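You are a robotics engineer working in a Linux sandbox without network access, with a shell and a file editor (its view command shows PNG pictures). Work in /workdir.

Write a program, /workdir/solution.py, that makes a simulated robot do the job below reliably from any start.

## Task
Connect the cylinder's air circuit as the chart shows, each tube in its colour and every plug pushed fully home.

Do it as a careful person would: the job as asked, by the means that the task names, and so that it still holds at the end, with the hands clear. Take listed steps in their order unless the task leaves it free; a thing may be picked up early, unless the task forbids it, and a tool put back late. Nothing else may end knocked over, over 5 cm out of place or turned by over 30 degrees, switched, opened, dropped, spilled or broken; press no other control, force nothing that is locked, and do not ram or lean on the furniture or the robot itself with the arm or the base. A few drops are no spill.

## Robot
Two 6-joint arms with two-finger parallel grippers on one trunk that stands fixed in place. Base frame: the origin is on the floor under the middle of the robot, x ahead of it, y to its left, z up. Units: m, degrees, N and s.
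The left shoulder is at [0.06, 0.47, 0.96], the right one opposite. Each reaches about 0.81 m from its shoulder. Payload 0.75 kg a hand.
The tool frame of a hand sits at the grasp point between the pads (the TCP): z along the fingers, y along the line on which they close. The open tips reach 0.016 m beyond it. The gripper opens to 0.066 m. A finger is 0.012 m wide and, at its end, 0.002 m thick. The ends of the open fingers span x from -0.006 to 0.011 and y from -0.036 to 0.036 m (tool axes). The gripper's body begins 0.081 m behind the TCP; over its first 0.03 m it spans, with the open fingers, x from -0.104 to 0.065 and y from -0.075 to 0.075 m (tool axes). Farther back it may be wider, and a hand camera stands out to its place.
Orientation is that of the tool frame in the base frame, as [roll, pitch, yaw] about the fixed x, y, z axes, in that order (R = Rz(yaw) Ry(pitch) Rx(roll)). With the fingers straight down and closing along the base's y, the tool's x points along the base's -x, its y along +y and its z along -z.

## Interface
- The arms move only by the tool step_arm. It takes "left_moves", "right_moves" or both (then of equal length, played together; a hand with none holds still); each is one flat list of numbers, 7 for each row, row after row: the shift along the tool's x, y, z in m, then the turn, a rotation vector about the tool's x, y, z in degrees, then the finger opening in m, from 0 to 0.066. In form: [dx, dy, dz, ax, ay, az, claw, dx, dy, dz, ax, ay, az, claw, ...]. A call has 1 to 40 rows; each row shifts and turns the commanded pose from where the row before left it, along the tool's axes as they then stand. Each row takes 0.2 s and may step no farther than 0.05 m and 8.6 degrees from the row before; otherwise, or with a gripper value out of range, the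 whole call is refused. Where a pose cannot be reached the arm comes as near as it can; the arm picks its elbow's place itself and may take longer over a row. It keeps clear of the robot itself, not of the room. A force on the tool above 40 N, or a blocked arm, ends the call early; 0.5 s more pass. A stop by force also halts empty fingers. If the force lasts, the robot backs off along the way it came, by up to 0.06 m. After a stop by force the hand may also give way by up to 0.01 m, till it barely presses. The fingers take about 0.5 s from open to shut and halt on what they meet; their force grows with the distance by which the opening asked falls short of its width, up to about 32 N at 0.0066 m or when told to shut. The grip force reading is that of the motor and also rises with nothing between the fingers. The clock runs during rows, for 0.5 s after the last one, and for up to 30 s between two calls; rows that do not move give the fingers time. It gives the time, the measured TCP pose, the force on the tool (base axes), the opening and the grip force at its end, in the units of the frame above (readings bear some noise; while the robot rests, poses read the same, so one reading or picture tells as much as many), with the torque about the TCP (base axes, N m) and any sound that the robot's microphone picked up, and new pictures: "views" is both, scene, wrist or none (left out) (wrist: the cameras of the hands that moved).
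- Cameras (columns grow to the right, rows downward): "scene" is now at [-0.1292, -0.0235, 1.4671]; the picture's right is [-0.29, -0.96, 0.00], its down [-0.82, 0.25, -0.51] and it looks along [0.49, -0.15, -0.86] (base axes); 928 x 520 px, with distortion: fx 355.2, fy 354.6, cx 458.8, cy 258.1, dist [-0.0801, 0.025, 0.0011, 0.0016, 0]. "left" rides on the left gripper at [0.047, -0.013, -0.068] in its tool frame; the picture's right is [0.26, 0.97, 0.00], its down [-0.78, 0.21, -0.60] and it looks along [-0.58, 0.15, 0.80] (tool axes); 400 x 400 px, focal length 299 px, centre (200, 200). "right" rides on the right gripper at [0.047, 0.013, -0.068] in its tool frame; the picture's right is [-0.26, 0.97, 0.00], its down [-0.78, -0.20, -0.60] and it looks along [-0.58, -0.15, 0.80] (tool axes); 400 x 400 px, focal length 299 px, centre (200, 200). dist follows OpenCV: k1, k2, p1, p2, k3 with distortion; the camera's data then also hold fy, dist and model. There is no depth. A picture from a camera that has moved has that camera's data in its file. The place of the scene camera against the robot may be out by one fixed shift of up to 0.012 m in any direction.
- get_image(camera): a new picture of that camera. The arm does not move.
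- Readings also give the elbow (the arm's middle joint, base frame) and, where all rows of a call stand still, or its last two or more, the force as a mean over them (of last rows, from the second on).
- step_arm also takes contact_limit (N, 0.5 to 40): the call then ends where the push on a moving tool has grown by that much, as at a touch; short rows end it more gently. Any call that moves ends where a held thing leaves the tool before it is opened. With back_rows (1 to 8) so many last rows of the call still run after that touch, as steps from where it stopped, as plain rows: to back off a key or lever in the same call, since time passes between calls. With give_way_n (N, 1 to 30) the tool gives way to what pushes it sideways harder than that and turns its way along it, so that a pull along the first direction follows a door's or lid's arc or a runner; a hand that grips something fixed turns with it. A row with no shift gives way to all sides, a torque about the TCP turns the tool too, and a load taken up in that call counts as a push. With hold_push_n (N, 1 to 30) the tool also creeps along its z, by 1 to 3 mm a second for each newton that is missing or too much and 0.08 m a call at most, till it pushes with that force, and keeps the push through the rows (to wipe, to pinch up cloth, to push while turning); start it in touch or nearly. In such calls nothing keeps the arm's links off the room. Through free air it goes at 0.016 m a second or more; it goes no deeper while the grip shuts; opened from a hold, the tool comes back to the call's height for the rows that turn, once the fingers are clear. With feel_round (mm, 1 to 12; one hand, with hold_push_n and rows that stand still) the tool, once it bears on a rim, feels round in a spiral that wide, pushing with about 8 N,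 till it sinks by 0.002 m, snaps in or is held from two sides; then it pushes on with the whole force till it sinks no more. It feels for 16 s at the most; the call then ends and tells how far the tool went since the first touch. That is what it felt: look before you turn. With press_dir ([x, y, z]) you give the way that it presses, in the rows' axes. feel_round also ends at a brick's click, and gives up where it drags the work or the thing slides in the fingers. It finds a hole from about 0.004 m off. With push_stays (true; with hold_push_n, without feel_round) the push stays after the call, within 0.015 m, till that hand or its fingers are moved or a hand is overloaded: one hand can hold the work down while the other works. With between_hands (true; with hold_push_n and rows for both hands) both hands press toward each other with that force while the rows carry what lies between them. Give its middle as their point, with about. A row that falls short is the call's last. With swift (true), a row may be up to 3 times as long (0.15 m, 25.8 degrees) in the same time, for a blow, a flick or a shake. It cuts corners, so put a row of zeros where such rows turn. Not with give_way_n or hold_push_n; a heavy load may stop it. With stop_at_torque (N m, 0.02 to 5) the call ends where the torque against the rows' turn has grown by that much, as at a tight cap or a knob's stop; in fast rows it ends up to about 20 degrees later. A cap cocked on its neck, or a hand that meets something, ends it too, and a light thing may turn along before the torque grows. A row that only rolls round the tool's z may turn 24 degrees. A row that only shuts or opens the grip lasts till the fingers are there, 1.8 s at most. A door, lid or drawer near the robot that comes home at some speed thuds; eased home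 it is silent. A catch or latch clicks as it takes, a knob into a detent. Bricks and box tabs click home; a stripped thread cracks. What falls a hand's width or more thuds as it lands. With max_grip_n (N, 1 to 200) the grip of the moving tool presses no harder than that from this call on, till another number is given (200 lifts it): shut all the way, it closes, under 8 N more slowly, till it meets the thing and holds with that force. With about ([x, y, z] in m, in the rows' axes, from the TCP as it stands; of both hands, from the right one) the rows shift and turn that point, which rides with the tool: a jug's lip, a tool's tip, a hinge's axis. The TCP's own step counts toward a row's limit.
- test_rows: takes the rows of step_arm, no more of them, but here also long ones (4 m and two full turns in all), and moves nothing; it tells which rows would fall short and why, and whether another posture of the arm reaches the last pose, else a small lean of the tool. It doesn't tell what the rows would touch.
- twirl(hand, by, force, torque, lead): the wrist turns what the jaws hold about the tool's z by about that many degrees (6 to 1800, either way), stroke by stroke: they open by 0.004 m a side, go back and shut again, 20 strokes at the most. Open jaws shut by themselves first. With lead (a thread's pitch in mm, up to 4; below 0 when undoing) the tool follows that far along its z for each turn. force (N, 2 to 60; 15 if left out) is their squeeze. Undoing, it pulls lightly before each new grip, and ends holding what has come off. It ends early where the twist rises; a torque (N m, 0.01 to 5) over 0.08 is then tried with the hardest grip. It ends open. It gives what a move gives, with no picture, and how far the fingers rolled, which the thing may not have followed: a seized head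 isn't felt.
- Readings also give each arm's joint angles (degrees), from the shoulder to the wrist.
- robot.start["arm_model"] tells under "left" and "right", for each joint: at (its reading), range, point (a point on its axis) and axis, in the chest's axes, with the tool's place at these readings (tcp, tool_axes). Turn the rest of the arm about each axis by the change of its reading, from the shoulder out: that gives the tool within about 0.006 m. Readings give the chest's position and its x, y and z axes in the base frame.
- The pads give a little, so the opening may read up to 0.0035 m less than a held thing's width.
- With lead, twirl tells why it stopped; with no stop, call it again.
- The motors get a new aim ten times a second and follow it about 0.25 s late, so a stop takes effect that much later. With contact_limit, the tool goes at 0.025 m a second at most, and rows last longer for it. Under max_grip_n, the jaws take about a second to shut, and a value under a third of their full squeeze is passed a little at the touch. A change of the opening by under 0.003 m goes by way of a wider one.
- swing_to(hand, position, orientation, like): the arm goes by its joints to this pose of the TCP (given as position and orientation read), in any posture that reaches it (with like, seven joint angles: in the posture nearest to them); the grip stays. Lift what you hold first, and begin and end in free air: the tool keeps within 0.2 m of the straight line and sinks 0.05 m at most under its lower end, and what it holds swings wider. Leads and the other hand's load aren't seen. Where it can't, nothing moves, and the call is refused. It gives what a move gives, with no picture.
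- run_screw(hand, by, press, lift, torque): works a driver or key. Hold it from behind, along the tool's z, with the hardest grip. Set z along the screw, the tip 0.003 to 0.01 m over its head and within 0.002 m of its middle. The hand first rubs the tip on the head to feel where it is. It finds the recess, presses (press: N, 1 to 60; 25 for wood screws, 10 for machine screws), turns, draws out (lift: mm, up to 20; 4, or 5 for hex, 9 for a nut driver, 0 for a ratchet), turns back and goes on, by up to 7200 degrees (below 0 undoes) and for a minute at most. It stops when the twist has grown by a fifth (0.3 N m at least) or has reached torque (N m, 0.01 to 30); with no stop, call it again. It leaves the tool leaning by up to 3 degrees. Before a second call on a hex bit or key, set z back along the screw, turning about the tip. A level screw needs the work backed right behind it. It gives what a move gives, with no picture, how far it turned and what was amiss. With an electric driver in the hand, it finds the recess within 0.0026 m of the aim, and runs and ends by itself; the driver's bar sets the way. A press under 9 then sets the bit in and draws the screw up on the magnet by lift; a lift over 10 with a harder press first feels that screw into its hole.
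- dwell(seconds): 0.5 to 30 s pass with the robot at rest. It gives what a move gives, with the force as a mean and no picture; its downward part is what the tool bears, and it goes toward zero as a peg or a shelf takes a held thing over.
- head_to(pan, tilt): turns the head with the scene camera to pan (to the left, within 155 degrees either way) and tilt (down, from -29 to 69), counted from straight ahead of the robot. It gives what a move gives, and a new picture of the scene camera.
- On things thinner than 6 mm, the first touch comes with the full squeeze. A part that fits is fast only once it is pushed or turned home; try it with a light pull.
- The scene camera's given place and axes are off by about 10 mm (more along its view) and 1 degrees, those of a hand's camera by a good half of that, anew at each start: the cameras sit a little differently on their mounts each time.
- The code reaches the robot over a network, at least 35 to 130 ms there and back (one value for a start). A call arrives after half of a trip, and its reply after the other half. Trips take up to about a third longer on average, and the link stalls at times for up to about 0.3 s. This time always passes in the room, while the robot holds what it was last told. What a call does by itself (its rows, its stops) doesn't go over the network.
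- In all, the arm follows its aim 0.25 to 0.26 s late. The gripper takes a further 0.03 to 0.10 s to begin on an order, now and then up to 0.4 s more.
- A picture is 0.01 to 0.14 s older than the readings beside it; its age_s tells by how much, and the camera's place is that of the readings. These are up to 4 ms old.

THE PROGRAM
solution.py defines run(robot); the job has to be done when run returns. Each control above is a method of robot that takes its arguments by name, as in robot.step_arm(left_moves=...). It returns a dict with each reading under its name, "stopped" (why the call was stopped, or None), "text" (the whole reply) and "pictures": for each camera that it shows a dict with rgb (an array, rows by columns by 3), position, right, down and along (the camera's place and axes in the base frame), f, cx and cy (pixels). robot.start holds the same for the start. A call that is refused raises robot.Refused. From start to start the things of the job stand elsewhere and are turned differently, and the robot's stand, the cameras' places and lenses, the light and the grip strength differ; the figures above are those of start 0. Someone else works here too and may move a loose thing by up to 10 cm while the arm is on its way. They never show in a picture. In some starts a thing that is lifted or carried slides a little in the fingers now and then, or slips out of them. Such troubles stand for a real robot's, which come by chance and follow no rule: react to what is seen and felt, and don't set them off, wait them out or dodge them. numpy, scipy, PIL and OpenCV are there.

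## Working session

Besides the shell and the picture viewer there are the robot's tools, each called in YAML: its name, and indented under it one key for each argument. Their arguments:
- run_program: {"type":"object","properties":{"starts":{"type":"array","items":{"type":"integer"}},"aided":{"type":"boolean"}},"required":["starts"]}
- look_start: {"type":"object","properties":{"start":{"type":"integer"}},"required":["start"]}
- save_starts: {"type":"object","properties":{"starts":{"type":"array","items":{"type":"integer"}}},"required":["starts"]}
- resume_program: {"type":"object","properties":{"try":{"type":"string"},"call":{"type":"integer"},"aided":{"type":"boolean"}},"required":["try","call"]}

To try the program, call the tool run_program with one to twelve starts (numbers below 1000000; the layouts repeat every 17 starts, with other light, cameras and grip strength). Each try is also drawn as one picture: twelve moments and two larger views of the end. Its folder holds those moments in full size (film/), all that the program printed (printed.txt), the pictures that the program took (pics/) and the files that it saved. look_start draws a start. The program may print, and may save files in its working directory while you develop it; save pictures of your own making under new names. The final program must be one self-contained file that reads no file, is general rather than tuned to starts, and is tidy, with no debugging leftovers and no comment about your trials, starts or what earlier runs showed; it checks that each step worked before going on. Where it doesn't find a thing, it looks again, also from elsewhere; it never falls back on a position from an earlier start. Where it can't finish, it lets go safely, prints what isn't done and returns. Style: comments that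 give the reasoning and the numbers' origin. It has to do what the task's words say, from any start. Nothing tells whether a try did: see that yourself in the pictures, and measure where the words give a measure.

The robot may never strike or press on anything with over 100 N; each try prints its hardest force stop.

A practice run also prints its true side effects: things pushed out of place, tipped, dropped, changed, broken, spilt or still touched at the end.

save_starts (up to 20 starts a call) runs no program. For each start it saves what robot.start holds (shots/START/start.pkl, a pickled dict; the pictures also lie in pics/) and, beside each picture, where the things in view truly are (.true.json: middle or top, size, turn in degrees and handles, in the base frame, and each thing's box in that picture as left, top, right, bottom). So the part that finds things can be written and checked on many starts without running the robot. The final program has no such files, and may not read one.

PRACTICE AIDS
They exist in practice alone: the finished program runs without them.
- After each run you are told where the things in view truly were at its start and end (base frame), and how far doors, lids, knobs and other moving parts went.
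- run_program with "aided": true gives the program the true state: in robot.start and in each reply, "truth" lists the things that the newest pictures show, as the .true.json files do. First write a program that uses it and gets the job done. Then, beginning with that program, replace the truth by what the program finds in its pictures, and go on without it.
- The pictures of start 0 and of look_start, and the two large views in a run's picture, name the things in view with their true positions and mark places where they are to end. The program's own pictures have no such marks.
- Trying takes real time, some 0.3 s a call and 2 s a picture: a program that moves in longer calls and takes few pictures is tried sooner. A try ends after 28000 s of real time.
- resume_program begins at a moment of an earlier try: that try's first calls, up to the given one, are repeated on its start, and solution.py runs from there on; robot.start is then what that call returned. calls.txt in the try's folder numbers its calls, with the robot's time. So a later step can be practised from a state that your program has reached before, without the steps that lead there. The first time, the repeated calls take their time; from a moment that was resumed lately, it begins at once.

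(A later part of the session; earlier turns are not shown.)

```bash
cd /workdir; cat dev/parts/60_job.py dev/parts/35_plan.py
```

```text
# ---------------------------------------------------------------------------------------------------- The job

# What may be a plug, and the doubt of it, which counts like a cost. Below SURE there is none to speak of.
Sighting = namedtuple("Sighting", "doubt plug")
SURE, HOPELESS = 6, 75
Move = namedtuple("Move", "cost kind sighting grasp ways route")
# Each further handling is a further chance of a slip, and weighs more than an awkward grasp.
EFFORT = {"plug in": 0, "hand over": 5, "lay down": 9}
# A tube takes two steps if all goes well.
MOST_STEPS = 30


class Job:
    """Decides on each next step from new pictures, and has the hands carry it out."""

    def __init__(self, robot):
        self.robot = robot
        self.hands = {side: Hand(robot, side) for side in SHOULDER}
        self.bench, self.scene_shift, self.scene_turn = None, np.zeros(3), NO_TURN
        # The moves made so far, the plugs as the hands' cameras saw them, and the places where those saw none.
        self.tried, self.inspected, self.absent = [], [], []
        # For each colour, where its plugs lay before the present tube was taken up.
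        self.lay_before = {colour: [] for colour in COLOURS}

    def park(self):
        for hand in self.hands.values():
            hand.park(self.bench)

    def scene(self):
        """A view of the whole bench. The chart stands loose, so it is found anew each time."""
        self.park()
        view = View(self.robot.get_image(camera="scene")["pictures"]["scene"], self.scene_shift, self.scene_turn)
        match, *chart = find_chart(view, self.bench.origin)
        dbg('chart %.2f' % match, mm(chart[0] - self.bench.origin), chart[1], *['%s %.2f' % (n + '*' * (n in self.bench.plugged), stands_in(view, self.bench, n)) for n in PORTS]) #D
        # Its thin lines match about 0.4.
        if match > 0.2:
            self.bench.chart, self.bench.chart_yaw = chart
        self.bench.lying = [plug for colour in COLOURS for doubt, plug in self.sightings(view, colour) if not doubt]
        return view

    def views(self):
        """The scene camera's view and then, for as long as more are asked for, the hands' views from either side."""
        yield self.scene()
        for hand in self.hands.values():
            for aside in (0.05, 0.28):
                yield hand.look_over(self.bench, self.bench.origin + BOARD_MIDDLE + [0.01, aside * hand.outward, 0])
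            hand.park(self.bench)

    def survey(self):
        """Finds board and chart, and brings the three cameras into agreement about them. True if that worked."""
        self.park()
        for pan, tilt in ((0, 48), (8, 42), (-8, 54)):
            view = View(self.robot.head_to(pan=pan, tilt=tilt)["pictures"]["scene"])
            # The board is looked for wherever both arms could work on it.
            origin = find_marked(view, BOARD_MARKS, (0.25, 0.65), (-0.35, 0.3), PORT_TOP, [0])[1]
            origin, turn, match = fit_board(view, origin, view.place, 0.008, 0.8)
            if match > 0.5:
                break
        else:
            return False
        # The board is level and of known height, so what the fit says otherwise is the camera's error.
        given, shift, origin = view.axes, UP * (PORT_TOP - origin[2]), at_height(origin, PORT_TOP)
        view.axes, view.place = turn.T @ given, view.place + shift
        _, chart, yaw = find_chart(view, origin)
        self.bench = Bench(origin, chart, yaw)
        for hand in self.hands.values():
            if not hand.survey(self.bench):
                return False
            hand.park(self.bench)
        # The two arms together know better where the board is than the scene camera does.
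        error = np.mean([hand.offset for hand in self.hands.values()], 0) * [1, 1, 0]
        self.bench = Bench(origin + error, chart + error, yaw)
        for hand in self.hands.values():
            hand.offset -= error
        self.scene_shift, self.scene_turn = (shift + error) @ given, given.T @ view.axes
        dbg('bench', self.bench.origin.round(3), 'scene error', mm(error), [mm(h.offset) for h in self.hands.values()]) #D
        return True

    def sightings(self, view, colour):
        """The six likeliest lying plugs of a colour on this bench."""
        bench, found = self.bench, []
        for match, plug in find_lying(view, colour, bench):
            if match < 0.45 or np.any(np.abs(plug.middle - bench.origin - [0.03, 0.04, 0])[:2] > [0.29, 0.55]):
                continue
            # A bend of tube matches better from close by, and where it arches over the board.
            if view.pixel_size(plug.middle) < 0.0015:
                beyond_doubt = 0.9
            else:
                beyond_doubt = 0.8 if bench.height(plug.middle) > TABLE else 0.64
            doubt = 90 * max(beyond_doubt - match, 0) + 30 * sum(distance(plug.middle, p) < 0.012 for p in self.absent)
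            tip = next((seen.tip for seen in reversed(self.inspected) if lie_alike(seen, plug)), plug.tip)
            if doubt < HOPELESS and len(found) < 6:
                found.append(Sighting(doubt, Plug(plug.middle, tip)))
        dbg_pic(view, 'scene_' + colour, [p.middle + p.tip * d for c, p in found for d in (0, 0.02) if c < SURE], [p.middle for c, p in found if c >= SURE]) #D
        return found

    def without_loose_tube(self, view, colour, anchor, found):
        """These sightings without the plugs of the other tube of their colour, which is still loose.

        Those lie as they lay. If they have been moved, a line of colour still joins them to each other better
        than to the port. Unless both are thus known, the rest count by how well they are joined to the port.
        """
        sure = np.array([doubt < SURE for doubt, _ in found])
        loose = np.array([any(lie_alike(plug, old) for old in self.lay_before[colour]) for _, plug in found])
        gaps = gaps_between(view, colour, [self.bench.port(anchor) + UP * 0.02] + [sleeve_of(p) for _, p in found])
        if (loose & sure).sum() < 2:
            to_mate = np.where(sure & ~np.eye(len(found), dtype=bool), gaps[1:, 1:], np.inf).min(1)
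            loose |= to_mate < gaps[0, 1:]
        weight = 6 if (loose & sure).sum() < 2 else 0
        dbg('  loose', *['%.1f (%d,%d) %s %d;' % (c, *mm(p.middle - self.bench.origin)[:2], 'L' * int(l), g) for (c, p), l, g in zip(found, loose, gaps[0, 1:])]) #D
        return [Sighting(doubt + weight * gap, plug)
                for (doubt, plug), gap, is_loose in zip(found, gaps[0, 1:], loose) if not is_loose]

    def next_plugs(self, view, colour, anchor):
        """The sightings that can be the next plug: any of its colour, or with an `anchor`, that tube's other end."""
        bench, found = self.bench, self.sightings(view, colour)
        if not anchor:
            return found
        if found and sum(c == colour and name not in bench.plugged for name, c in PORT_COLOUR.items()) > 1:
            found = self.without_loose_tube(view, colour, anchor, found)
        # Pulled straight, a tube reaches 0.06 m farther than it lies by itself.
        return [seen for seen in found if distance(seen.plug.middle, bench.port(anchor)) < TETHER + 0.06]

    def moves(self, sightings, ports):
        """All that can be done next with one of these plugs: plug it in, hand its tube over, or lay it elsewhere."""
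        bench, anchor, found = self.bench, self.bench.anchor(ports), []
        lifts = [(seen, way, best_grasp(bench, seen.plug, [way], tight=True))
                 for seen, way in product(sightings, CARRYING_WAYS)]

        def add(kind, seen, grasp, ways, route, site_cost=0):
            cost = EFFORT[kind] + seen.doubt + grasp.cost + route.cost + site_cost
            found.append(Move(cost, kind, seen, grasp, ways, route))

        for route in routes(bench, ports):
            kinds = {"plug in": route.ways}
            if not anchor:
                kinds["hand over"] = [way for way in LIFTING_WAYS if way.hand != route.hand]
            for seen, (kind, ways) in product(sightings, kinds.items()):
                if grasp := best_grasp(bench, seen.plug, ways):
                    add(kind, seen, grasp, ways, route)
            sites = resting_sites(bench, anchor, route.ways)
            laying = {way: laying_site(bench, sites, way) for way in CARRYING_WAYS}
            for seen, way, grasp in lifts:
                if grasp and laying[way]:
                    add("lay down", seen, grasp, [way], route, laying[way][0])
        return found

    def setback(self, move):
        """What was tried before, and has not brought the plug home, gives way to other moves; most at one place."""
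        return sum(1 + 4 * lie_alike(old.sighting.plug, move.sighting.plug) for old in self.tried
                   if (old.kind, old.grasp.hand, old.route.port) == (move.kind, move.grasp.hand, move.route.port))

    def choose(self, colour, ports):
        """The best next move for a tube, or None. Looks from further places until that move's plug is beyond doubt."""
        anchor, moves, move = self.bench.anchor(ports), [], None
        for count, view in enumerate(self.views()):
            sightings = self.next_plugs(view, colour, anchor)
            dbg('scene', colour, *['%.1f (%d,%d) %d;' % (c, *mm(p.middle - self.bench.origin)[:2], bearing(p.tip)) for c, p in sightings]) #D
            if not anchor:
                self.lay_before[colour] = (self.lay_before[colour] if count else []) + [plug for _, plug in sightings]
            moves += self.moves(sightings, ports) if sightings else []
            move = min(moves, key=lambda move: move.cost + self.setback(move), default=None)
            if move and move.sighting.doubt < SURE:
                break
        self.park()
        return move

    def take(self, move, colour):
        """Has the move's hand look closely at the plug and pick it up. True if it then holds it."""
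        bench, picker, plug = self.bench, self.hands[move.grasp.hand], move.sighting.plug
        seen = picker.inspect(bench, colour, plug, move.grasp)
        if not seen:
            self.absent.append(plug.middle)
            return False
        # The scene camera tells best how far the plug lies from the board, the hand's camera how it is turned.
        inspected = Plug(plug.middle, heading(bearing(seen.tip)))
        self.inspected.append(inspected)
        grasp = best_grasp(bench, inspected, ways_of(picker.hand, move.ways), tight=move.kind == "lay down")
        if not grasp and angle_between(inspected.tip, plug.tip) < 5:
            grasp = move.grasp
        dbg('  grasp', grasp and tuple(grasp[1:])) #D
        if not grasp:
            return False
        if not picker.pick(bench, colour, seen, grasp):
            bench.missed.append((inspected, grasp))
            return False
        return True

    def make(self, move, colour):
        """Carries out a move as far as it goes well. A plug that is only to be laid down stays in the hand."""
        bench, route, hand = self.bench, move.route, self.hands[move.route.hand]
        self.tried.append(move)
        if not self.take(move, colour) or move.kind == "lay down":
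            return
        if move.kind == "hand over" and not hand.take_over(bench, colour, self.hands[move.grasp.hand]):
            return
        if not route.site or hand.lay_tail(bench, route.site, bench.port(route.port)):
            hand.insert(bench, colour, route.port)

    def empty_hands(self, ports, ways):
        """Lays a plug that is still held where it is well grasped in one of these ways."""
        for hand in self.hands.values():
            if hand.held:
                hand.put_down(self.bench, self.bench.anchor(ports), ways)

    def settle_doubt(self, colour, ports, name):
        """Has the nearer hand try the plug that may stand in a port."""
        bench = self.bench
        bench.doubtful.discard(name)
        bench.plugged.discard(name)
        ways = plugging_ways(bench, name)
        dbg('RECHECK', name, ways[:1]) #D
        if ways:
            way = min(ways, key=lambda way: way.cost + 10 * distance(bench.port(name), SHOULDER[way.hand]))
            self.park()
            self.hands[way.hand].push_again(bench, colour, name, way.slant)
            self.empty_hands(ports, ways)

    def advance(self, colour, ports):
        """One step toward connecting a tube. It begins and ends with empty hands."""
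        bench = self.bench
        self.empty_hands(ports, CARRYING_WAYS)
        if doubted := [name for name in ports if name in bench.doubtful]:
            self.settle_doubt(colour, ports, doubted[0])
        elif move := self.choose(colour, ports):
            dbg('MOVE', colour, move.kind, move.route.hand, move.route.port, '%.1f' % move.cost, tuple(move.grasp[1:]), mm(move.sighting.plug.middle - bench.origin), move.route.site and (mm(move.route.site.middle - bench.origin)[:2], round(bearing(move.route.site.tip)))) #D
            self.make(move, colour)
            self.empty_hands(ports, move.route.ways)
        else:
            # A plug that lies nowhere may already stand in its port.
            view = self.scene()
            bench.doubtful |= {name for name in set(ports) - bench.plugged if shows_plugged(view, bench, name)}

    def check_pops(self, ports):
        """After a pop, doubts the plugs that no longer show in their ports, or else those of the handled tube."""
        if any(hand.popped for hand in self.hands.values()):
            bench, view = self.bench, self.scene()
            missing = {name for name in bench.plugged if not shows_plugged(view, bench, name)}
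            bench.doubtful |= missing or bench.plugged & set(ports)
            for hand in self.hands.values():
                hand.popped = False

    def unfinished(self):
        return [tube for tube in CIRCUIT if not set(tube[1:]) <= self.bench.plugged - self.bench.doubtful]

    def connect_all(self):
        """Works on the first tube that is not done, until each is done or has used up its steps."""
        steps = dict.fromkeys(CIRCUIT, 0)
        while tubes := [tube for tube in self.unfinished() if steps[tube] < MOST_STEPS]:
            colour, *ports = tubes[0]
            steps[tubes[0]] += 1
            try:
                self.advance(colour, ports)
                self.check_pops(ports)
            except Exception as error:
                import traceback; dbg('!! EXC', traceback.format_exc()) #D
                # The next step starts from new pictures, so one that breaks off need not end the job.
                print(f"A step with the {colour} tube broke off: {error}")

    def withdraw(self):
        """Leaves the hands open, empty and clear of the bench."""
        for hand in self.hands.values():
            if hand.held:
                hand.let_go()
        self.park()


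def run(robot):
    job = Job(robot)
    if not any(job.survey() for _ in range(2)):
        job.withdraw()
        print("Not done: the board was not found, so no tube is connected.")
        return
    job.connect_all()
    job.withdraw()
    for colour, *ports in job.unfinished():
        print(f"Not done: the {colour} tube between {ports[0]} and {ports[1]}.")
# ---------------------------------------------------------------------------------------------------- Planning

# The fingers' slant to a plug, the best first. At the port it is also their lean from upright.
# Below 50 the gripper's motor meets the table at the grasp; above 66 the camera no longer sees the port.
PLUGGING_SLANTS = (55, 52, 58, 61, 64, 66)
# This leaves 7 mm on either side of the sleeve.
GRASP_OPENING = 0.026
# Where there is no room for that, a plug can still be fetched out with the fingers less open: by its sleeve,
# by the tube right behind it or by its stem. As (along, opening, the slants that keep the fingers off the rest).
TIGHT_GRIPS = ((0, 0.019, (75, 90, 105)), (-0.019, 0.014, (75, 90)), (0.0255, 0.014, (90, 105)))
# What it costs that there is no grasp at all: more than the most awkward one.
NO_GRASP = 12

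# `flipped` has the camera on the side of the plug's tube. `swing` is how far the hand is turned off the plug's
# direction; the closing pads bring the plug into line. `roll` leans the hand to one side. `along` moves the
# grasp from the sleeve toward the tip, and `slack` is the room kept beside the fingers.
Grasp = namedtuple("Grasp", "cost hand slant flipped swing roll along opening slack",
                   defaults=(False, 0, 0, 0, GRASP_OPENING, 0.003))
# A way to hold a plug, whatever its place.
Way = namedtuple("Way", "cost hand slant flipped")
# A hand, the port it plugs into, the ways to hold the plug for that, and where the tube's other plug is to lie.
Route = namedtuple("Route", "cost hand port ways site")

# Ways to hold a plug that is only handed over, and ways to hold one that is only laid somewhere better.
LIFTING_WAYS = [Way(abs(slant - 65) / 15, hand, slant, False) for hand in SHOULDER for slant in (65, 55, 75, 90)]
CARRYING_WAYS = [Way(abs(slant - 90) / 15, hand, slant, flipped) for hand in SHOULDER
                 for flipped, slants in ((False, (90, 75, 105, 60)), (True, (90, 75, 105))) for slant in slants]


def ways_of(hand, ways):
    return [way for way in ways if way.hand == hand]


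def within_reach(hand, place, axes):
    """Whether the arm reaches a pose with some degrees of each joint to spare for the small moves that follow."""
    q, spare = inverse(hand, place, axes), np.array([5, 3, 6, 8, 5, 8])
    return q is not None and np.all((JOINT_LOW + spare <= q) & (q <= JOINT_HIGH - spare))


def seat(slant, flipped=False):
    """A plug, in the tool frame, that is well gripped with the fingers at `slant` to it.

    The fingertips reach past its axis by nearly its radius, and stay 3 mm behind the nut:
    gripped by the nut, which is wider than the sleeve, a plug pivots at a light touch.
    """
    s, c = np.sin(np.radians(slant)), np.cos(np.radians(slant))
    tip, below = np.array([[s, 0, c], [-c, 0, s]]) * [-1 if flipped else 1, 1, 1]
    return Plug(tip * ((FINGERTIP @ tip).max() + 0.003) + below * ((FINGERTIP @ below).max() - 0.0057), tip)


def approach(bench, hand, name, slant):
    """Azimuth from which this hand has room to push a plug into a port at this slant, or None.

    If it can, the wrist stays bent by 10 degrees: when it is straight, feeling for the bore sets it spinning.
    """
    port = bench.port(name)
    for least_bend, turn in product((10, 0), (0, -6, 6, -12, 12, -18, 18)):
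        azimuth = bearing(port - SHOULDER[hand]) + turn
        axes = leaning(azimuth, slant)
        place = port + UP * (TIP - STEM) - axes @ seat(slant).middle
        if (within_reach(hand, place, axes) and within_reach(hand, place + UP * 0.06, axes)
                and abs(inverse(hand, place, axes)[4]) >= least_bend
                and bench.clearance(hand, place, axes, GRASP_OPENING) > 0.006):
            return azimuth
    return None


def plugging_ways(bench, name):
    """The ways to hold a plug in which it can go straight on into this port."""
    return [Way(abs(slant - PLUGGING_SLANTS[0]) / 5, hand, slant, False)
            for hand, slant in product(SHOULDER, PLUGGING_SLANTS) if approach(bench, hand, name, slant) is not None]


def grasp_pose(plug, grasp):
    """TCP and tool axes for a grasp of this plug."""
    tip = rot_z(grasp.swing) @ plug.tip
    above = rot_about(tip * np.radians(grasp.roll)) @ unit(UP - tip * tip[2])
    s, c = np.sin(np.radians(grasp.slant)), np.cos(np.radians(grasp.slant))
    z, x = c * tip - s * above, (s * tip + c * above) * (-1 if grasp.flipped else 1)
    axes = np.c_[x, np.cross(z, x), z]
    return plug.middle + plug.tip * grasp.along - axes @ seat(grasp.slant, grasp.flipped).middle, axes


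def can_grasp(bench, plug, grasp):
    """Whether a grasp, and the look from above it, are in reach, with only the fingertips near the bench."""
    place, axes = grasp_pose(plug, grasp)
    if not all(within_reach(grasp.hand, place + UP * height, axes) for height in (0, 0.07)):
        return False
    fingertips = place + hand_points(grasp.hand, grasp.opening)[:8] @ axes.T
    return ((fingertips[:, 2] - bench.height(fingertips, grasp.slack)).min() > -0.004
            and bench.clearance(grasp.hand, place, axes, grasp.opening, grasp.slack) > 0.003 + max(grasp.slack, 0)
            and not bench.near_plug(fingertips, PLUG_RADIUS + grasp.slack, plug))


def tight_grasps(ways):
    """Grasps for a cramped place. As a last resort the fingers may brush the board: they are wedges, and give."""
    choices = product(ways, (0, -12, 12), (0, -12, 12, -24, 24), TIGHT_GRIPS, (0.002, 0, -0.003))
    return [Grasp(way.cost + 5 + abs(swing) / 8 + abs(roll) / 12 - 1500 * slack, *way[1:], swing, roll, *grip, slack)
            for way, swing, roll, (*grip, slants), slack in choices if way.slant in slants]


def best_grasp(bench, plug, ways, rolls=(0, -8, 8), tight=False):
    """The most forgiving grasp, held in one of these ways, that is in reach and clear; or None."""
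    choices = [Grasp(way.cost + (swing / 12) ** 2 + abs(roll) / 5, *way[1:], swing, roll)
               for way, swing, roll in product(ways, (0, -10, 10, -20, 20, -28, 28), rolls)]
    if tight:
        choices += tight_grasps(ways)
    missed = [old for where, old in bench.missed if lie_alike(where, plug)]

    def cost(new):
        """A grasp much like one that has failed here gives way to others."""
        return new.cost + 3 * sum((old.hand, old.along, old.opening) == (new.hand, new.along, new.opening)
                                  and abs(old.swing - new.swing) + abs(old.slant - new.slant) <= 10 for old in missed)

    possible = (grasp for grasp in sorted(choices, key=cost) if can_grasp(bench, plug, grasp))
    return next((grasp._replace(cost=cost(grasp)) for grasp in possible), None)


def turned(plug, degrees):
    return Plug(plug.middle, rot_z(degrees) @ plug.tip)


def grasp_cost(bench, plug, ways):
    grasp = best_grasp(bench, plug, ways, rolls=(0,))
    return grasp.cost if grasp else NO_GRASP


def hanging_pose(hand, point):
    """TCP and azimuth from which a tube's free plug hangs at this point."""
    azimuth = bearing(point - SHOULDER[hand])
    return point - heading(azimuth) * HANGS_AHEAD + UP * HANGS_BELOW, azimuth


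def landing(site):
    """Where to set a free plug down, to be dragged to a site; dragging turns it to point away from its port."""
    return site.middle + site.tip * 0.05


def over_landing(site):
    """Where the free plug hangs before it comes down aslant, so that it topples with its tip away from the port."""
    return landing(site) + site.tip * 0.035 + UP * 0.045


def can_hang(hand, site):
    place, azimuth = hanging_pose(hand, over_landing(site))
    axes = leaning(azimuth, PLUGGING_SLANTS[0])
    return all(within_reach(hand, place + UP * height, axes) for height in (-0.03, 0.02))


def tail_sites(bench, anchor, ways, radius):
    """Where, at this distance from port `anchor` and pointing away from it, a plug is grasped in one of these ways.

    Gives (cost, plug), the best first. A plug only lands near where it is aimed, and turned by
    some 25 degrees, so each site counts by its surroundings.
    """
    def cost(site):
        if not (bench.is_open_table(site.middle) and bench.is_open_table(landing(site))):
            return NO_GRASP
        return np.mean([grasp_cost(bench, turned(site, turn), ways) for turn in (-25, 0, 25)])

    centre = at_height(bench.port(anchor), TABLE + PLUG_RADIUS)
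    sites = [Plug(centre + heading(a) * radius, heading(a)) for a in range(0, 360, 10)]
    costs = np.array([cost(site) for site in sites])
    around = (np.roll(costs, 1) + 2 * costs + np.roll(costs, -1)) / 4
    return [(around[i], sites[i]) for i in np.argsort(around) if costs[i] < NO_GRASP]


def resting_sites(bench, anchor, ways):
    """Like tail_sites, for a plug that a hand lays down. That of a loose tube goes beside the board, pointing at it."""
    if anchor:
        return tail_sites(bench, anchor, ways, TETHER - 0.03)
    centre = at_height(bench.origin + BOARD_MIDDLE, TABLE + PLUG_RADIUS)
    sites = [Plug(centre + [x, 0.25 * side, 0], heading(turn - 90 * side))
             for side, x, turn in product((-1, 1), (-0.09, -0.04, 0.01, 0.06, -0.14), (-25, 0, 25))]
    rated = [(grasp_cost(bench, site, ways), site) for site in sites]
    return sorted((pair for pair in rated if pair[0] < NO_GRASP), key=lambda pair: pair[0])


def laying_site(bench, sites, way):
    """The best of these sites, turned a little if need be, at which a plug held in this way can be laid; or None."""
    # A plug may roll a little when it is let go, so it is given 0.04 m of room if there is that much.
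    sites = [(cost + 6 * bench.near_plug(site.middle, 0.04), site) for cost, site in sites]
    rated = [(cost + abs(turn) / 8, turned(site, turn)) for cost, site in sites for turn in (0, -15, 15, -30, 30)]
    rated.sort(key=lambda pair: pair[0])
    return next((pair for pair in rated if can_grasp(bench, pair[1], Grasp(*way))), None)


def routes(bench, ports):
    """The routes that a tube's next plug can take."""
    free, found = [name for name in ports if name not in bench.plugged], []
    for name in free:
        ways, sites = plugging_ways(bench, name), [(0, None)]
        for other in set(free) - {name}:
            after = Bench(bench.origin, bench.chart, bench.chart_yaw, bench.plugged | {name})
            sites = tail_sites(after, name, plugging_ways(after, other), TETHER)
        for hand in SHOULDER:
            best = next(((cost, site) for cost, site in sites if site is None or can_hang(hand, site)), None)
            if best and ways_of(hand, ways):
                found.append(Route(best[0], hand, name, ways_of(hand, ways), best[1]))
    return found
```

```bash
cd /workdir; cat dev/parts/30_bench.py dev/parts/40_vision.py
```

```text
# ---------------------------------------------------------------------------------------------------- The bench

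# The circuit on the chart: tube colour and its two ports. M is the main valve, P the push-button valve,
# A and B the distributor, C and R the cylinder's ends. Far ports come first, so that no tube arches in their way.
CIRCUIT = [("red", "R", "M2"), ("red", "C", "M4"), ("yellow", "M14", "P2"), ("blue", "P1", "A"), ("blue", "M1", "B")]
PORT_COLOUR = {name: colour for colour, *ports in CIRCUIT for name in ports}
COLOURS = sorted(set(PORT_COLOUR.values()))

# The board is one fixed assembly, square to the bench; only its place varies. Its measures, from the hand
# cameras' pictures, are in mm from the top of port M14: ports as (x, y), parts as (x0, x1, y0, y1, top).
TABLE, PORT_TOP = 0.740, 0.791
PORTS = {name: np.array([x, y, 0]) / 1000 for name, (x, y) in {
    "M14": (0, 0), "M1": (-26, -64), "M4": (26, -42), "M2": (26, -88), "C": (140, 69), "R": (140, -51),
    "P2": (50, 102), "P1": (50, 144), "B": (-35, 114), "A": (-35, 164)}.items()}
PARTS = {name: np.array(box) / 1000 for name, box in {
    "plate": (-100, 173, -135, 220, -35), "valve": (-56, 42, -109, 17, -13), "silencers": (-78, -56, -92, -35, -18),
    "button valve": (17, 66, 77, 205, -13), "button": (34, 66, 170, 202, 10), "distributor": (-63, -17, 88, 185, -13),
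    "hose": (-92, -63, 170, 186, -15), "cylinder": (112, 150, -110, 88, -13)}.items()}
BOARD_MIDDLE, PARTS_TOP = np.array([0.04, 0.04, 0]), PORT_TOP - 0.013
COLLAR_RADIUS, BORE_RING_RADIUS = 0.0075, 0.0039

# The chart is 0.42 m wide and leans back by 30 degrees, whose tangent is 0.57.
CHART_HALF_WIDTH, CHART_LEAN = 0.21, 0.57
# The robot's own deck, with the margin that test_rows keeps from it.
DECK_FRONT, DECK_TOP = 0.178, 0.86

# A plug is a coloured sleeve, a hex nut and a stem, measured in the hand cameras' pictures. Its middle is where
# sleeve and nut meet, and its tip lies TIP ahead of that.
SLEEVE, PLUG_RADIUS, TIP, STEM = 0.018, 0.0063, 0.020, 0.012
SLEEVE_CENTRE = 0.0095
# A tube lets its free plug lie this far from the port of the other. Held up, that plug hangs below and ahead.
TETHER, HANGS_BELOW, HANGS_AHEAD = 0.31, 0.33, 0.06
# The two corners of a finger's end in the tool frame, the one on the camera's side first.
FINGERTIP = np.array([[0.0072, 0, 0.016], [-0.0022, 0, 0.016]])

Plug = namedtuple("Plug", "middle tip")


def sleeve_of(plug):
    return plug.middle - plug.tip * SLEEVE_CENTRE


def lie_alike(a, b):
    """Whether two sightings are of one plug that has not moved, within the scene camera's scatter."""
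    return distance(a.middle, b.middle) < 0.012 and angle_between(a.tip, b.tip) < 30


def hand_points(hand, opening):
    """Points on the outside of a hand, in its tool frame; the first eight are the fingertips' corners.

    In order: the wedge-shaped fingers, the camera, the fingers' rail, the gripper's motor and the wrist.
    """
    def box(xs, ys, zs):
        return list(product(xs, ys, zs))

    points = []
    for share in (0, 0.15, 0.3, 0.5, 0.75, 1):
        x, y = FINGERTIP[:, 0] + np.array([0.024, -0.027]) * share, opening / 2 + 0.002 + 0.028 * share
        points += box(x, (-y, -opening / 2, opening / 2, y), [FINGERTIP[0, 2] - 0.074 * share])
    camera = -0.013 if hand == "left" else 0.013
    points += box((0.04, 0.065), camera + np.array([-0.012, 0, 0.012]), (-0.068, -0.09))
    points += box((-0.02, 0.02), np.linspace(-0.075, 0.075, 11), (-0.081, -0.108))
    points += box((-0.12, -0.1, -0.08, -0.05), (-0.02, -0.007, 0.007, 0.02), (-0.107, -0.13, -0.15))
    points += box((-0.035, 0.035), (-0.035, 0, 0.035), (-0.13, -0.16, -0.19, -0.22))
    return np.array(points)


class Bench:
    """Where the board is, which ports are plugged, and how high things stand on the bench."""

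    def __init__(self, origin, chart, chart_yaw, plugged=()):
        self.origin, self.chart, self.chart_yaw, self.plugged = origin, chart, chart_yaw, set(plugged)
        # Ports in which a plug may stand without being latched.
        self.doubtful = set()
        # The loose plugs as last seen, and the grasps that have failed, each with its plug.
        self.lying, self.missed = [], []

    def port(self, name):
        return self.origin + PORTS[name]

    def anchor(self, ports):
        """The one of a tube's ports that is plugged already, or None."""
        return next((name for name in ports if name in self.plugged), None)

    def fixed_colour(self, colour):
        """Points on what might be taken for a lying plug of this colour: seated plugs, collars, the supply hose."""
        seated = [self.port(name) + UP * height for name in self.plugged for height in (0.013, 0.021)
                  if PORT_COLOUR[name] == colour]
        if colour != "blue":
            return seated
        hose = [self.origin + np.array([x, 178, z]) / 1000 for x, z in ((-66, -22), (-75, -22), (-84, -24), (-87, -32))]
        return seated + [self.port(name) - UP * 0.003 for name in PORTS] + hose

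    def height(self, points, margin=0.0):
        """Top of what stands under each point or within `margin` of it."""
        ports = [(x - 0.008, x + 0.008, y - 0.008, y + 0.008, 0.035 * (name in self.plugged))
                 for name, (x, y, _) in PORTS.items()]
        x0, x1, y0, y1, top = np.array([*PARTS.values(), *ports]).T
        x, y = np.moveaxis(points[..., None, :2] - self.origin[:2], -1, 0)
        wide = np.asarray(margin)[..., None]
        over = (x0 - wide < x) & (x < x1 + wide) & (y0 - wide < y) & (y < y1 + wide)
        # The chart's place is only known to 0.01 m.
        behind, along, _ = np.moveaxis((points - self.chart) @ rot_z(self.chart_yaw), -1, 0)
        chart = TABLE + (behind + margin + 0.01) / CHART_LEAN * (np.abs(along) < CHART_HALF_WIDTH + margin + 0.01)
        deck = DECK_TOP * (points[..., 0] < DECK_FRONT + margin)
        return np.maximum.reduce([np.where(over, PORT_TOP + top, TABLE).max(-1), chart, deck])

    def near_plug(self, points, room, but=None):
        """Whether, seen from above, a point is within `room` of a loose plug's axis. `but` is a plug to leave out."""
        for plug in self.lying:
            along, aside, _ = np.transpose((points - plug.middle) @ rot_z(bearing(plug.tip)))
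            beyond = along - np.clip(along, -SLEEVE, TIP - STEM)
            if np.any(np.hypot(beyond, aside) < room) and not (but and lie_alike(plug, but)):
                return True
        return False

    def is_open_table(self, point):
        """Whether a point is well clear of the board, the chart and the bench's edges.

        Those are 0.27 m in front of the board's middle and over 0.5 m to either side.
        """
        x, y, _ = point - self.origin - BOARD_MIDDLE
        return x > -0.2 and abs(y) < 0.47 and self.height(point, 0.03) <= TABLE

    def clearance(self, hand, place, axes, opening, slack=0.003):
        """Least height of the hand, its fingertips apart, over what is within `slack` of it.

        The hand's orientation may be off by some 5 degrees, so the slack grows by 0.08 of the distance from the TCP.
        """
        local = hand_points(hand, opening)[8:]
        points = place + local @ axes.T
        return (points[:, 2] - self.height(points, slack + 0.08 * np.linalg.norm(local, axis=1))).min()


# ---------------------------------------------------------------------------------------------------- Vision

# Coloured spots on the board, from the top of port M14: the ports' collars, the button and the main valve's body.
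BOARD_MARKS = {
    "blue": np.array(list(PORTS.values())) - UP * 0.003,
    "green": np.array([(50, 186, -1)]) / 1000,
    "teal": np.array([(30, -15, -13), (30, -65, -13), (-5, -22, -13), (-20, -92, -13), (-42, -85, -13)]) / 1000}
# Coloured spots of the chart's drawing, in mm to the left of the middle of its foot and above it.
CHART_MARKS = {colour: np.array([(h * CHART_LEAN, y, h) for y, h in spots]) / 1000 for colour, spots in {
    "green": [(150, 123)], "teal": [(-58, 63), (-142, 60), (-113, 86)], "yellow": [(23, 127), (-9, 104)],
    "blue": [(142, 155), (183, 121), (42, 53), (-42, 43)],
    "red": [(27, 179), (-31, 158), (-89, 136), (-138, 144)]}.items()}
# A plug's look from afar, as (distance ahead of its middle in mm, distance aside, weight): colour on the sleeve
# and on the tube behind it, none beside them or on the metal ahead. A perfect plug matches 1.5, a bare tube 0.8.
PLUG_PATTERN = np.array([(s, t, 1 / 12) for s in (-2.5, -7, -11.5, -16) for t in (-4, 0, 4)]
                        + [(s, 0, 0.5 / 3) for s in (-23, -27, -31)]
                        + [(s, t, -0.8 / 6) for s in (-3, -9, -15) for t in (-10, 10)]
                        + [(s, t, -0.6 / 5) for s, t in ((4, -4), (4, 4), (7, 0), (11, 0), (16, 0))]
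                        + [(s, t, -0.4 / 4) for s in (-24, -29) for t in (-6.5, 6.5)])
# How many points of the plug's edge model lie on its sleeve, and how many on sleeve and stem, which are round.
SLEEVE_POINTS, ROUND_POINTS = 28, 44


def lookup(image, pixels):
    """Values of an image at these pixels; zero outside it."""
    flat = np.clip(pixels, -9, 9999).astype(np.float32).reshape(-1, pixels.shape[-2], 2)
    return cv2.remap(image, flat, None, cv2.INTER_LINEAR).reshape(pixels.shape[:-1] + image.shape[2:])


def edge_normals(pixels):
    """From pairs of pixels along edges, the first of each pair and the edge's normal there."""
    return pixels[:, ::2], unit(pixels[:, 1::2] - pixels[:, ::2])[..., ::-1] * [-1, 1]


def edge_pairs(a, b, count):
    """Points spread along the edge from `a` to `b`, each with a point just beyond it that gives the direction."""
    return [a + np.outer([i, i + 0.1], b - a) / (count + 1) for i in range(1, count + 1)]


class View:
    """A picture with its camera, whose place and axes can be corrected by a shift and a turn in its own frame."""

    def __init__(self, picture, shift=(0, 0, 0), turn=NO_TURN):
        axes = np.column_stack([picture[key] for key in ("right", "down", "along")])
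        self.place, self.axes = picture["position"] + axes @ shift, axes @ turn
        self.focal = np.array([picture["f"], picture.get("fy", picture["f"])])
        self.centre = np.array([picture["cx"], picture["cy"]]) - 0.5
        self.distortion = np.array(picture.get("dist", np.zeros(5)), float)
        rgb = picture["rgb"].astype(np.float32)
        # Bench, board and wall are grey, so the nearly grey pixels give the camera's colour cast.
        high = rgb.max(2)
        grey = (high - rgb.min(2) < 0.25 * high) & (high > 70) & (high < 245)
        if grey.sum() > 500:
            rgb /= np.median(rgb[grey] / rgb[grey].mean(1, keepdims=True), 0)
        r, g, b = np.moveaxis(rgb, 2, 0)
        self.rgb, self.light, self.edge_maps = rgb, rgb.max(2), {}
        # Each tint is about zero on grey and on the other colours, and is scaled so that on its own
        # colour it equals the brightness.
        self.tint = {"red": (r - 1.3 * g + 0.3 * b) / 0.8, "yellow": (np.minimum(r, g) - b) / 0.7,
                     "blue": (b - np.maximum(r, g)) / 0.5, "teal": (g - r - np.abs(g - b)) / 0.55,
                     "green": (g - np.maximum(r, b)) / 0.45}

    def share(self, colour, blur=0.6):
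        """How much of each pixel has this colour, from 0 to 1, whether in light or in shade."""
        return cv2.GaussianBlur(np.clip(self.tint[colour] / (self.light + 8), 0, 1), (0, 0), blur)

    def shares(self, colours, blur, point):
        """The share of each of these colours, blurred by a length that is taken at the distance of `point`."""
        return {colour: self.share(colour, blur / self.pixel_size(point)) for colour in colours}

    def edges(self, blur):
        """Crests of the colour gradient, from 0 to 1, as vectors at twice its angle, so that its sign drops out."""
        if blur not in self.edge_maps:
            # The square root evens out the grain between light and shade.
            image = cv2.GaussianBlur(np.sqrt(self.rgb + 8), (0, 0), blur)
            x, y = (cv2.Sobel(image, -1, *order) * blur / 8 for order in ((1, 0), (0, 1)))
            size = np.sqrt((x * x + y * y).sum(2)) + 1e-6
            crest = (size / (cv2.dilate(size, np.ones((3, 3))) + 0.02)) ** 2 * size / (size + 0.15)
            doubled = np.dstack([(x * x - y * y).sum(2), 2 * (x * y).sum(2)])
            self.edge_maps[blur] = doubled * (crest / size**2)[..., None]
        return self.edge_maps[blur]

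    def project(self, points):
        local = (points - self.place) @ self.axes
        x, y = np.moveaxis(local[..., :2] / np.maximum(local[..., 2:], 1e-3), -1, 0)
        if self.distortion.any():
            k1, k2, p1, p2, k3 = self.distortion
            rr = x * x + y * y
            radial = 1 + rr * (k1 + rr * (k2 + rr * k3))
            x, y = (x * radial + 2 * p1 * x * y + p2 * (rr + 2 * x * x),
                    y * radial + p1 * (rr + 2 * y * y) + 2 * p2 * x * y)
        return np.stack([x, y], -1) * self.focal + self.centre

    def shows(self, pixels, margin=0):
        return np.all((margin <= pixels) & (pixels <= np.array(self.light.shape[::-1]) - 1 - margin), -1)

    def sample(self, image, points):
        return lookup(image, self.project(points))

    def rays(self, pixels):
        plain = ((pixels - self.centre) / self.focal).reshape(-1, 1, 2)
        flat = cv2.undistortPoints(plain, np.eye(3), self.distortion)[:, 0]
        return unit(np.c_[flat, np.ones(len(flat))] @ self.axes.T)

    def pixel_size(self, point):
        return (point - self.place) @ self.axes[:, 2] / self.focal[0]


def climb(score, spread, stages, firmness, count=600):
    """Parameters near zero that give the best score, found by the cross-entropy method.

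    `score` takes rows of parameters and a stage, from coarse to fine. `spread` is how far each
    parameter is expected from zero; straying by that much costs `firmness` of the score.
    """
    random = np.random.default_rng(0)
    mean, scatter = np.zeros(len(spread)), np.eye(len(spread))
    for stage in stages:
        guesses = random.multivariate_normal(mean, scatter, count, method="cholesky")
        value = score(guesses * spread, stage) - firmness * (guesses**2).sum(1)
        best = guesses[np.argsort(-value)[:count // 12]] - mean
        mean, scatter = mean + best.mean(0), 0.75 * best.T @ best / len(best) + 0.25 * scatter
    return mean * spread


def camera_shift(view, place, axes, gap):
    """How far a hand camera sits from its given place, by the outline of the last 11 mm of the black fingers."""
    front, rear = FINGERTIP + [0, gap / 2, 0]
    outline = [front + [0.0024, 0.0062, -0.011], front + [0, 0.002, 0], front, rear, rear + [-0.0027, 0, -0.011]]
    pairs = np.array([pair for edge in zip(outline, outline[1:], (6, 1, 6, 4)) for pair in edge_pairs(*edge)])
    points = place + np.r_[pairs, pairs[:, ::-1] * [1, -1, 1]].reshape(-1, 3) @ axes.T
    # All that is brighter than 110 is simply not finger.
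< truncated lines 266-269 >
...None]))
        return np.mean([lookup(light, pixels + outward * w) - lookup(light, pixels - outward * w)
                        for w in (width / 2, width)], (0, 2))

    return climb(score, np.array([0.005, 0.005, 0.012]), [16] * 3 + [8] * 4 + [4] * 4 + [1.5] * 8, 0.002, 2400)


def marks_match(view, shares, marks, place):
    """Mean share of the right colour at a thing's marks, where `place` carries them from the thing's frame."""
    return np.concatenate([view.sample(shares[colour], place(spots)) for colour, spots in marks.items()], -1).mean(-1)


def find_marked(view, marks, xs, ys, height, yaws):
    """Match, place and yaw of the thing with these marks, searched for all over the ranges `xs` and `ys`."""
    grid = np.stack(np.meshgrid(np.arange(*xs, 0.004), np.arange(*ys, 0.004), [height]), -1).reshape(-1, 1, 3)
    shares = view.shares(marks, 0.005, grid.mean((0, 1)))
    match = np.array([marks_match(view, shares, marks, lambda spots: grid + spots @ rot_z(yaw).T) for yaw in yaws])
    i, j = np.unravel_index(match.argmax(), match.shape)
    return match[i, j], grid[j, 0], yaws[i]


def find_chart(view, origin):
    """Match, foot and yaw of the chart, which stands behind the board."""
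    xs, ys = origin[0] + np.array([0.12, 0.42]), origin[1] + np.array([-0.3, 0.35])
    return find_marked(view, CHART_MARKS, xs, ys, TABLE, range(-12, 13, 2))


def fit_board(view, origin, pivot, shift, turn):
    """Place of port M14, turn about `pivot` that brings the board onto its picture, and how well it matches.

    `shift` and `turn` are the errors to be expected.
    """
    blurs = [0.012] * 3 + [0.008] * 4 + [0.005] * 6 + [0.0035] * 10
    shares = {blur: view.shares(BOARD_MARKS, blur, origin) for blur in set(blurs)}

    def score(guesses, blur):
        origins, turns = origin + guesses[:, None, :3], Rotation.from_rotvec(guesses[:, 3:]).inv().as_matrix()
        return marks_match(view, shares[blur], BOARD_MARKS, lambda spots: pivot + (origins + spots - pivot) @ turns)

    best = climb(score, np.repeat([shift, np.radians(turn)], 3), blurs, 0.001, 2400)
    return origin + best[:3], rot_about(best[3:]), score(best[None], blurs[-1])[0]


def fit_port(view, port, spread, depth, name=None):
    """Middle of a port's top, from its blue collar and the light ring round its bore, and how well they match.

    It is expected within `spread` of `port` across the line of sight, and within `depth` along it.
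    Given its `name`, the rest of the board has to fit round it, so that no neighbour is taken for it.
    """
    around = np.array([heading(a) for a in range(0, 360, 15)])
    ray, side = unit(port - view.place), unit(np.cross(UP, port - view.place))
    sight, reach = np.array([side, np.cross(side, ray), ray]), np.array([spread, spread, depth])
    flanks = np.array([sign * side * COLLAR_RADIUS - UP * down for sign in (-1, 1) for down in (0.002, 0.004, 0.006)])
    outline = np.r_[around * COLLAR_RADIUS, around * BORE_RING_RADIUS, flanks]
    outward = np.r_[around, -around, np.repeat([-side, side], 3, 0)]
    tubes = cv2.dilate((view.share("red") + view.share("yellow") > 0.35).astype(np.float32), np.ones((3, 3)))

    def contrast(image, places, width, used):
        """How much bluer it is just inside the outline than just outside.

        The picture's border must not count as an edge. What a tube in front hides counts as a faint one.
        """
        inner, outer = (view.project(places[:, None] + outline[used] + outward[used] * w) for w in (-width, width))
        step = (lookup(image, inner) - lookup(image, outer)) * (view.shows(inner) & view.shows(outer))
        return (step + (0.15 - step) * np.maximum(lookup(tubes, inner), lookup(tubes, outer))).mean(1)

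    # First the best place on a grid that reaches twice as far as expected, then the exact edges.
    counts = (2 * reach / [0.0008, 0.0008, 0.005] + 0.5).astype(int)
    grid = np.stack(np.meshgrid(*[np.arange(-n, n + 1) * 2 / max(n, 1) for n in counts]), -1).reshape(-1, 3)
    grid = grid[np.linalg.norm(grid, axis=1) <= 2]
    places = port + grid * reach @ sight
    rough = contrast(view.share("blue", 1.2), places, 0.0016, slice(0, None, 2)) - 0.02 * (grid**2).sum(1)
    if name:
        shares = view.shares(BOARD_MARKS, 0.002, port)
        rough += 2 * marks_match(view, shares, BOARD_MARKS, lambda spots: places[:, None] - PORTS[name] + spots)
    port = places[rough.argmax()]
    used = view.shows(view.project(port + outline), 6)
    # With less than a third of the outline in the picture, the middle would be a guess.
    if used.sum() < 16:
        return port, 0
    tint = cv2.GaussianBlur(view.tint["blue"], (0, 0), 0.6)
    tint /= max(np.percentile(view.sample(tint, port + around * (COLLAR_RADIUS + BORE_RING_RADIUS) / 2), 85), 30)
    port = port + climb(lambda shifts, width: contrast(tint, port + shifts @ sight, width, used),
                        np.minimum(reach, [0.002, 0.002, 0.004]), [0.0012] * 5 + [0.0007] * 12, 0.0005) @ sight
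    return port, contrast(view.share("blue"), port[None], 0.0012, used)[0]


def refine_board(view, origin, turn, pivot):
    """Like fit_board, but exact, from single ports in a hand camera's view. The third value is how many agree."""
    layout = np.array(list(PORTS.values()))

    def places(pose):
        return pivot + (pose[:3] + layout - pivot) @ rot_about(pose[3:]).T

    def misses(pose, pixels, seen):
        # A turn of 0.15 rad weighs as much as a pixel; that only matters if few ports are seen.
        return np.r_[(view.project(places(pose)) - pixels)[seen].ravel(), pose[3:] / 0.15]

    pose = np.r_[origin, rot_vector(turn)]
    for spread in (0.008, 0.003):
        ports, matches = zip(*(fit_port(view, port, spread, spread) for port in places(pose)))
        pixels, seen = view.project(np.array(ports)), np.array(matches) > 0.13
        pose = least_squares(misses, pose, loss="soft_l1", x_scale=0.01, args=(pixels, seen)).x
    agree = seen & (np.linalg.norm(view.project(places(pose)) - pixels, axis=1) < 2)
    return pose[:3], rot_about(pose[3:]), agree.sum()


def plug_model():
    """Pairs of points along a plug's edges, with x toward the eye and z toward the tip: sleeve, stem, hex nut.

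    An edge is given by its ends, as (radius in mm, degrees round, mm ahead of the middle), and a number of points.
    """
    r, back, nut, end = np.array([PLUG_RADIUS, -SLEEVE, TIP - STEM, TIP]) * 1000
    sleeve = [(r, 86, 0), (r, 86, back + 3), (4.5, 86, back), (2.8, 86, back)]
    sleeve += [(radius, -angle, ahead) for radius, angle, ahead in reversed(sleeve)] + [(r, 0, 0), sleeve[0]]
    edges = list(zip(sleeve, sleeve[1:], (8, 2, 1, 0, 1, 2, 8, 3, 3)))
    for side in (-1, 1):
        edges.append(((2.9, 88 * side, nut + 1.5), (2.9, 88 * side, end - 0.6), 6))
        edges.append(((2.4, 0, end), (2.4, 45 * side, end), 2))
    edges += [((7.5, a, ahead), (7.5, a + 60, ahead), 4) for a in (-90, -30, 30) for ahead in (0, nut)]
    edges += [((7.5, a, 0), (7.5, a, nut), 3) for a in (-90, -30, 30, 90)]
    pairs = []
    for *ends, count in edges:
        pairs += edge_pairs(*(heading(angle) * radius + UP * ahead for radius, angle, ahead in ends), count)
    return np.array(pairs) / 1000


PLUG_MODEL = plug_model()


def plug_edges(view, middles, tips, rolls, count=None):
    """Pixels on the edges of plugs in these poses, and the edges' normals there, outward on the sleeve."""
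    aside = unit(np.cross(tips, middles - view.place))
    near = np.cross(tips, aside)
    c, s = np.cos(rolls)[:, None], np.sin(rolls)[:, None]
    facing, rolled = np.stack([near, aside, tips], 1), np.stack([c * near + s * aside, c * aside - s * near, tips], 1)
    round_parts, nut = (part.reshape(-1, 3) for part in np.split(PLUG_MODEL[:count], [ROUND_POINTS]))
    return edge_normals(view.project(middles[:, None] + np.concatenate([round_parts @ facing, nut @ rolled], 1)))


def fit_plug(view, colour, plug, shift, turn):
    """A plug that is expected within `shift` and `turn` of this one, and how well it matches (0.35 to 0.6 if clear).

    The sleeve's colour finds it. Its pitch toward the camera only shows in the nut, so a second fit takes all edges.
    """
    share, size = view.share(colour), view.pixel_size(plug.middle)
    aside = unit(np.cross(plug.tip, plug.middle - view.place))
    across = np.array([aside, np.cross(aside, plug.tip)])

    def poses(guesses):
        sight = np.array([aside, unit(plug.middle - view.place), plug.tip])
        return plug.middle + guesses[:, :3] @ sight, unit(plug.tip + guesses[:, 3:5] @ across), guesses[:, 5]

    def colour_step(guesses, width):
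        pixels, outward = plug_edges(view, *poses(guesses), SLEEVE_POINTS)
        outward *= max(width / size, 1.3)
        return (lookup(share, pixels - outward) - lookup(share, pixels + outward)).mean(1)

    def edge_strength(guesses, blur):
        pixels, normals = plug_edges(view, *poses(guesses))
        x, y = np.moveaxis(normals, -1, 0)
        doubled = np.stack([x * x - y * y, 2 * x * y], -1)
        return np.maximum((lookup(view.edges(blur), pixels) * doubled).sum(-1), 0).mean(1)

    spread = np.r_[np.broadcast_to(shift, 3), np.radians([turn, 3, 1])]
    middles, tips, _ = poses(climb(colour_step, spread, [0.002] * 4 + [0.001] * 8, 0.003)[None])
    plug = Plug(middles[0], tips[0])
    spread = np.r_[0.0005, 0.004, 0.0005, np.radians([1.5, 7, 15])]
    best = climb(edge_strength, spread, [1.6] * 5 + [1.0] * 6 + [0.7] * 12, 0.0005, 1200)[None]
    middles, tips, _ = poses(best)
    return Plug(middles[0], tips[0]), min(edge_strength(best, 0.7)[0], colour_step(best, 0.001)[0])


def find_plugs(view, colour, bench, locate, tips, size):
    """Loose plugs of a colour as (match, plug), the best first.

    `locate` gives the place of a sleeve that is seen along a ray, or None. `tips` are the
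    directions in which it may point, and `size` is about what a pixel spans there.
    """
    share = view.share(colour, 0.4)
    for point in bench.fixed_colour(colour):
        if view.pixel_size(point) > 1e-4:
            centre, radius = np.round(view.project(point) * 8).astype(int), int(8 * 0.009 / view.pixel_size(point))
            cv2.circle(share, centre, radius, 0, -1, shift=3)
    # Blurred by 4 mm, a sleeve stands out from its thinner tube.
    blurred = cv2.GaussianBlur(share, (0, 0), np.clip(0.004 / size, 1.2, 12))
    peaks = np.argwhere((blurred > 0.3) & (blurred == cv2.dilate(blurred, np.ones((5, 5)))))[:, ::-1]
    nudges = np.array([(x, y, 0) for x in range(-4, 5, 2) for y in range(-4, 5, 2)]) @ view.axes.T / 1000
    ahead, aside = PLUG_PATTERN[:, :1] / 1000 + SLEEVE_CENTRE, PLUG_PATTERN[:, 1:2] / 1000
    found, distinct = [], []
    for ray in view.rays(peaks.astype(float)) if len(peaks) else ():
        sleeve = locate(ray)
        if sleeve is None:
            continue
        pattern = tips[:, None] * ahead + unit(np.cross(tips, ray))[:, None] * aside
        match = view.sample(share, sleeve + nudges[:, None, None] + pattern) @ PLUG_PATTERN[:, 2]
        i, j = np.unravel_index(match.argmax(), match.shape)
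        sleeve = locate(unit(sleeve + nudges[i] - view.place))
        if sleeve is not None:
            found.append((match[i, j], Plug(sleeve + tips[j] * SLEEVE_CENTRE, tips[j])))
    for match, plug in sorted(found, key=lambda pair: -pair[0]):
        if all(distance(plug.middle, other.middle) > 0.02 for _, other in distinct):
            distinct.append((match, plug))
    return distinct


def find_lying(view, colour, bench):
    """Plugs that lie anywhere on the bench, taken to rest on whatever stands there."""
    levels = np.arange(PARTS_TOP, TABLE - 0.001, -0.002)

    def resting_on(level, ray):
        return view.place + np.multiply.outer((level + PLUG_RADIUS - view.place[2]) / ray[2], ray)

    def locate(ray):
        if ray[2] > -0.25:
            return None
        # If the ray meets a part's side, the plug overhangs that part's edge. Nothing lies on what is above the ports.
        tops = bench.height(resting_on(levels, ray))
        top = tops[np.argmax(tops >= levels - 0.001)]
        return resting_on(min(top, PARTS_TOP), ray) if top <= PORT_TOP else None

    size = (view.place[2] - TABLE) / max(-view.axes[2, 2], 0.6) / view.focal[0]
    return find_plugs(view, colour, bench, locate, np.array([heading(a) for a in range(0, 360, 10)]), size)


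def find_near(view, colour, bench, expected, within, axis):
    """The plug that is seen best within this distance of an expected one, perhaps turned about `axis`; or None."""
    sleeve = sleeve_of(expected)

    def locate(ray):
        place = view.place + ray * (ray @ (sleeve - view.place))
        return place if distance(place, sleeve) < within else None

    tips = np.array([rot_about(axis * np.radians(a)) @ expected.tip for a in range(0, 360, 10)])
    for rough, plug in find_plugs(view, colour, bench, locate, tips, view.pixel_size(sleeve))[:3]:
        # The colours tell the distance only roughly, so the fit is made twice.
        for depth in (within / 2, 0.004):
            plug, match = fit_plug(view, colour, plug, (0.003, depth, 0.003), 8)
        dbg('  near %.2f %.2f' % (rough, match), mm(plug[0] - expected.middle), 'yaw %.0f->%.0f pitch %.0f' % (bearing(expected.tip), bearing(plug[1]), np.degrees(np.arcsin(plug[1][2])))) #D
        dbg_pic(view, 'near', [plug[0], plug[0] + plug[1] * TIP, plug[0] - plug[1] * SLEEVE], [expected.middle]) #D
        # A bend of tube passes neither test well. A plug passes one of them amply, even if it is partly hidden.
        if (rough > 0.8 and match > 0.25) or (rough > 0.6 and match > 0.33):
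            return plug
    dbg_pic(view, 'notfound', [], [expected.middle]) #D
    return None


def stands_in(view, bench, name):
    """How much of the right colour shows where a port's plug would have its sleeve, give or take 3 mm."""
    steps = (-0.003, 0, 0.003)
    nudges = np.array(list(product(steps, steps, [0])))
    sleeve = bench.port(name) + list(product([0], steps, (0.014, 0.018, 0.022)))
    return view.sample(view.share(PORT_COLOUR[name]), sleeve + nudges[:, None]).mean(1).max()


def shows_plugged(view, bench, name):
    """Whether a plug stands in a port. Its sleeve gives about 0.8; a blue collar or a tube gives at most 0.6."""
    return stands_in(view, bench, name) > 0.68


def gaps_between(view, colour, points):
    """For each two points, the widest break in pixels, up to 30, on the best way between them along this colour."""
    away = cv2.distanceTransform((view.share(colour, 0.4) < 0.17).astype(np.uint8), cv2.DIST_L2, 5)
    columns, rows = np.clip(np.round(view.project(np.array(points))), 0, np.array(away.shape[::-1]) - 1).astype(int).T
    gaps = np.zeros((len(points), len(points)))
    for reach in range(1, 16):
        parts = cv2.connectedComponents((away <= reach).astype(np.uint8))[1][rows, columns]
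        gaps += 2 * ((parts[:, None] != parts) | (parts == 0))
    return gaps
```

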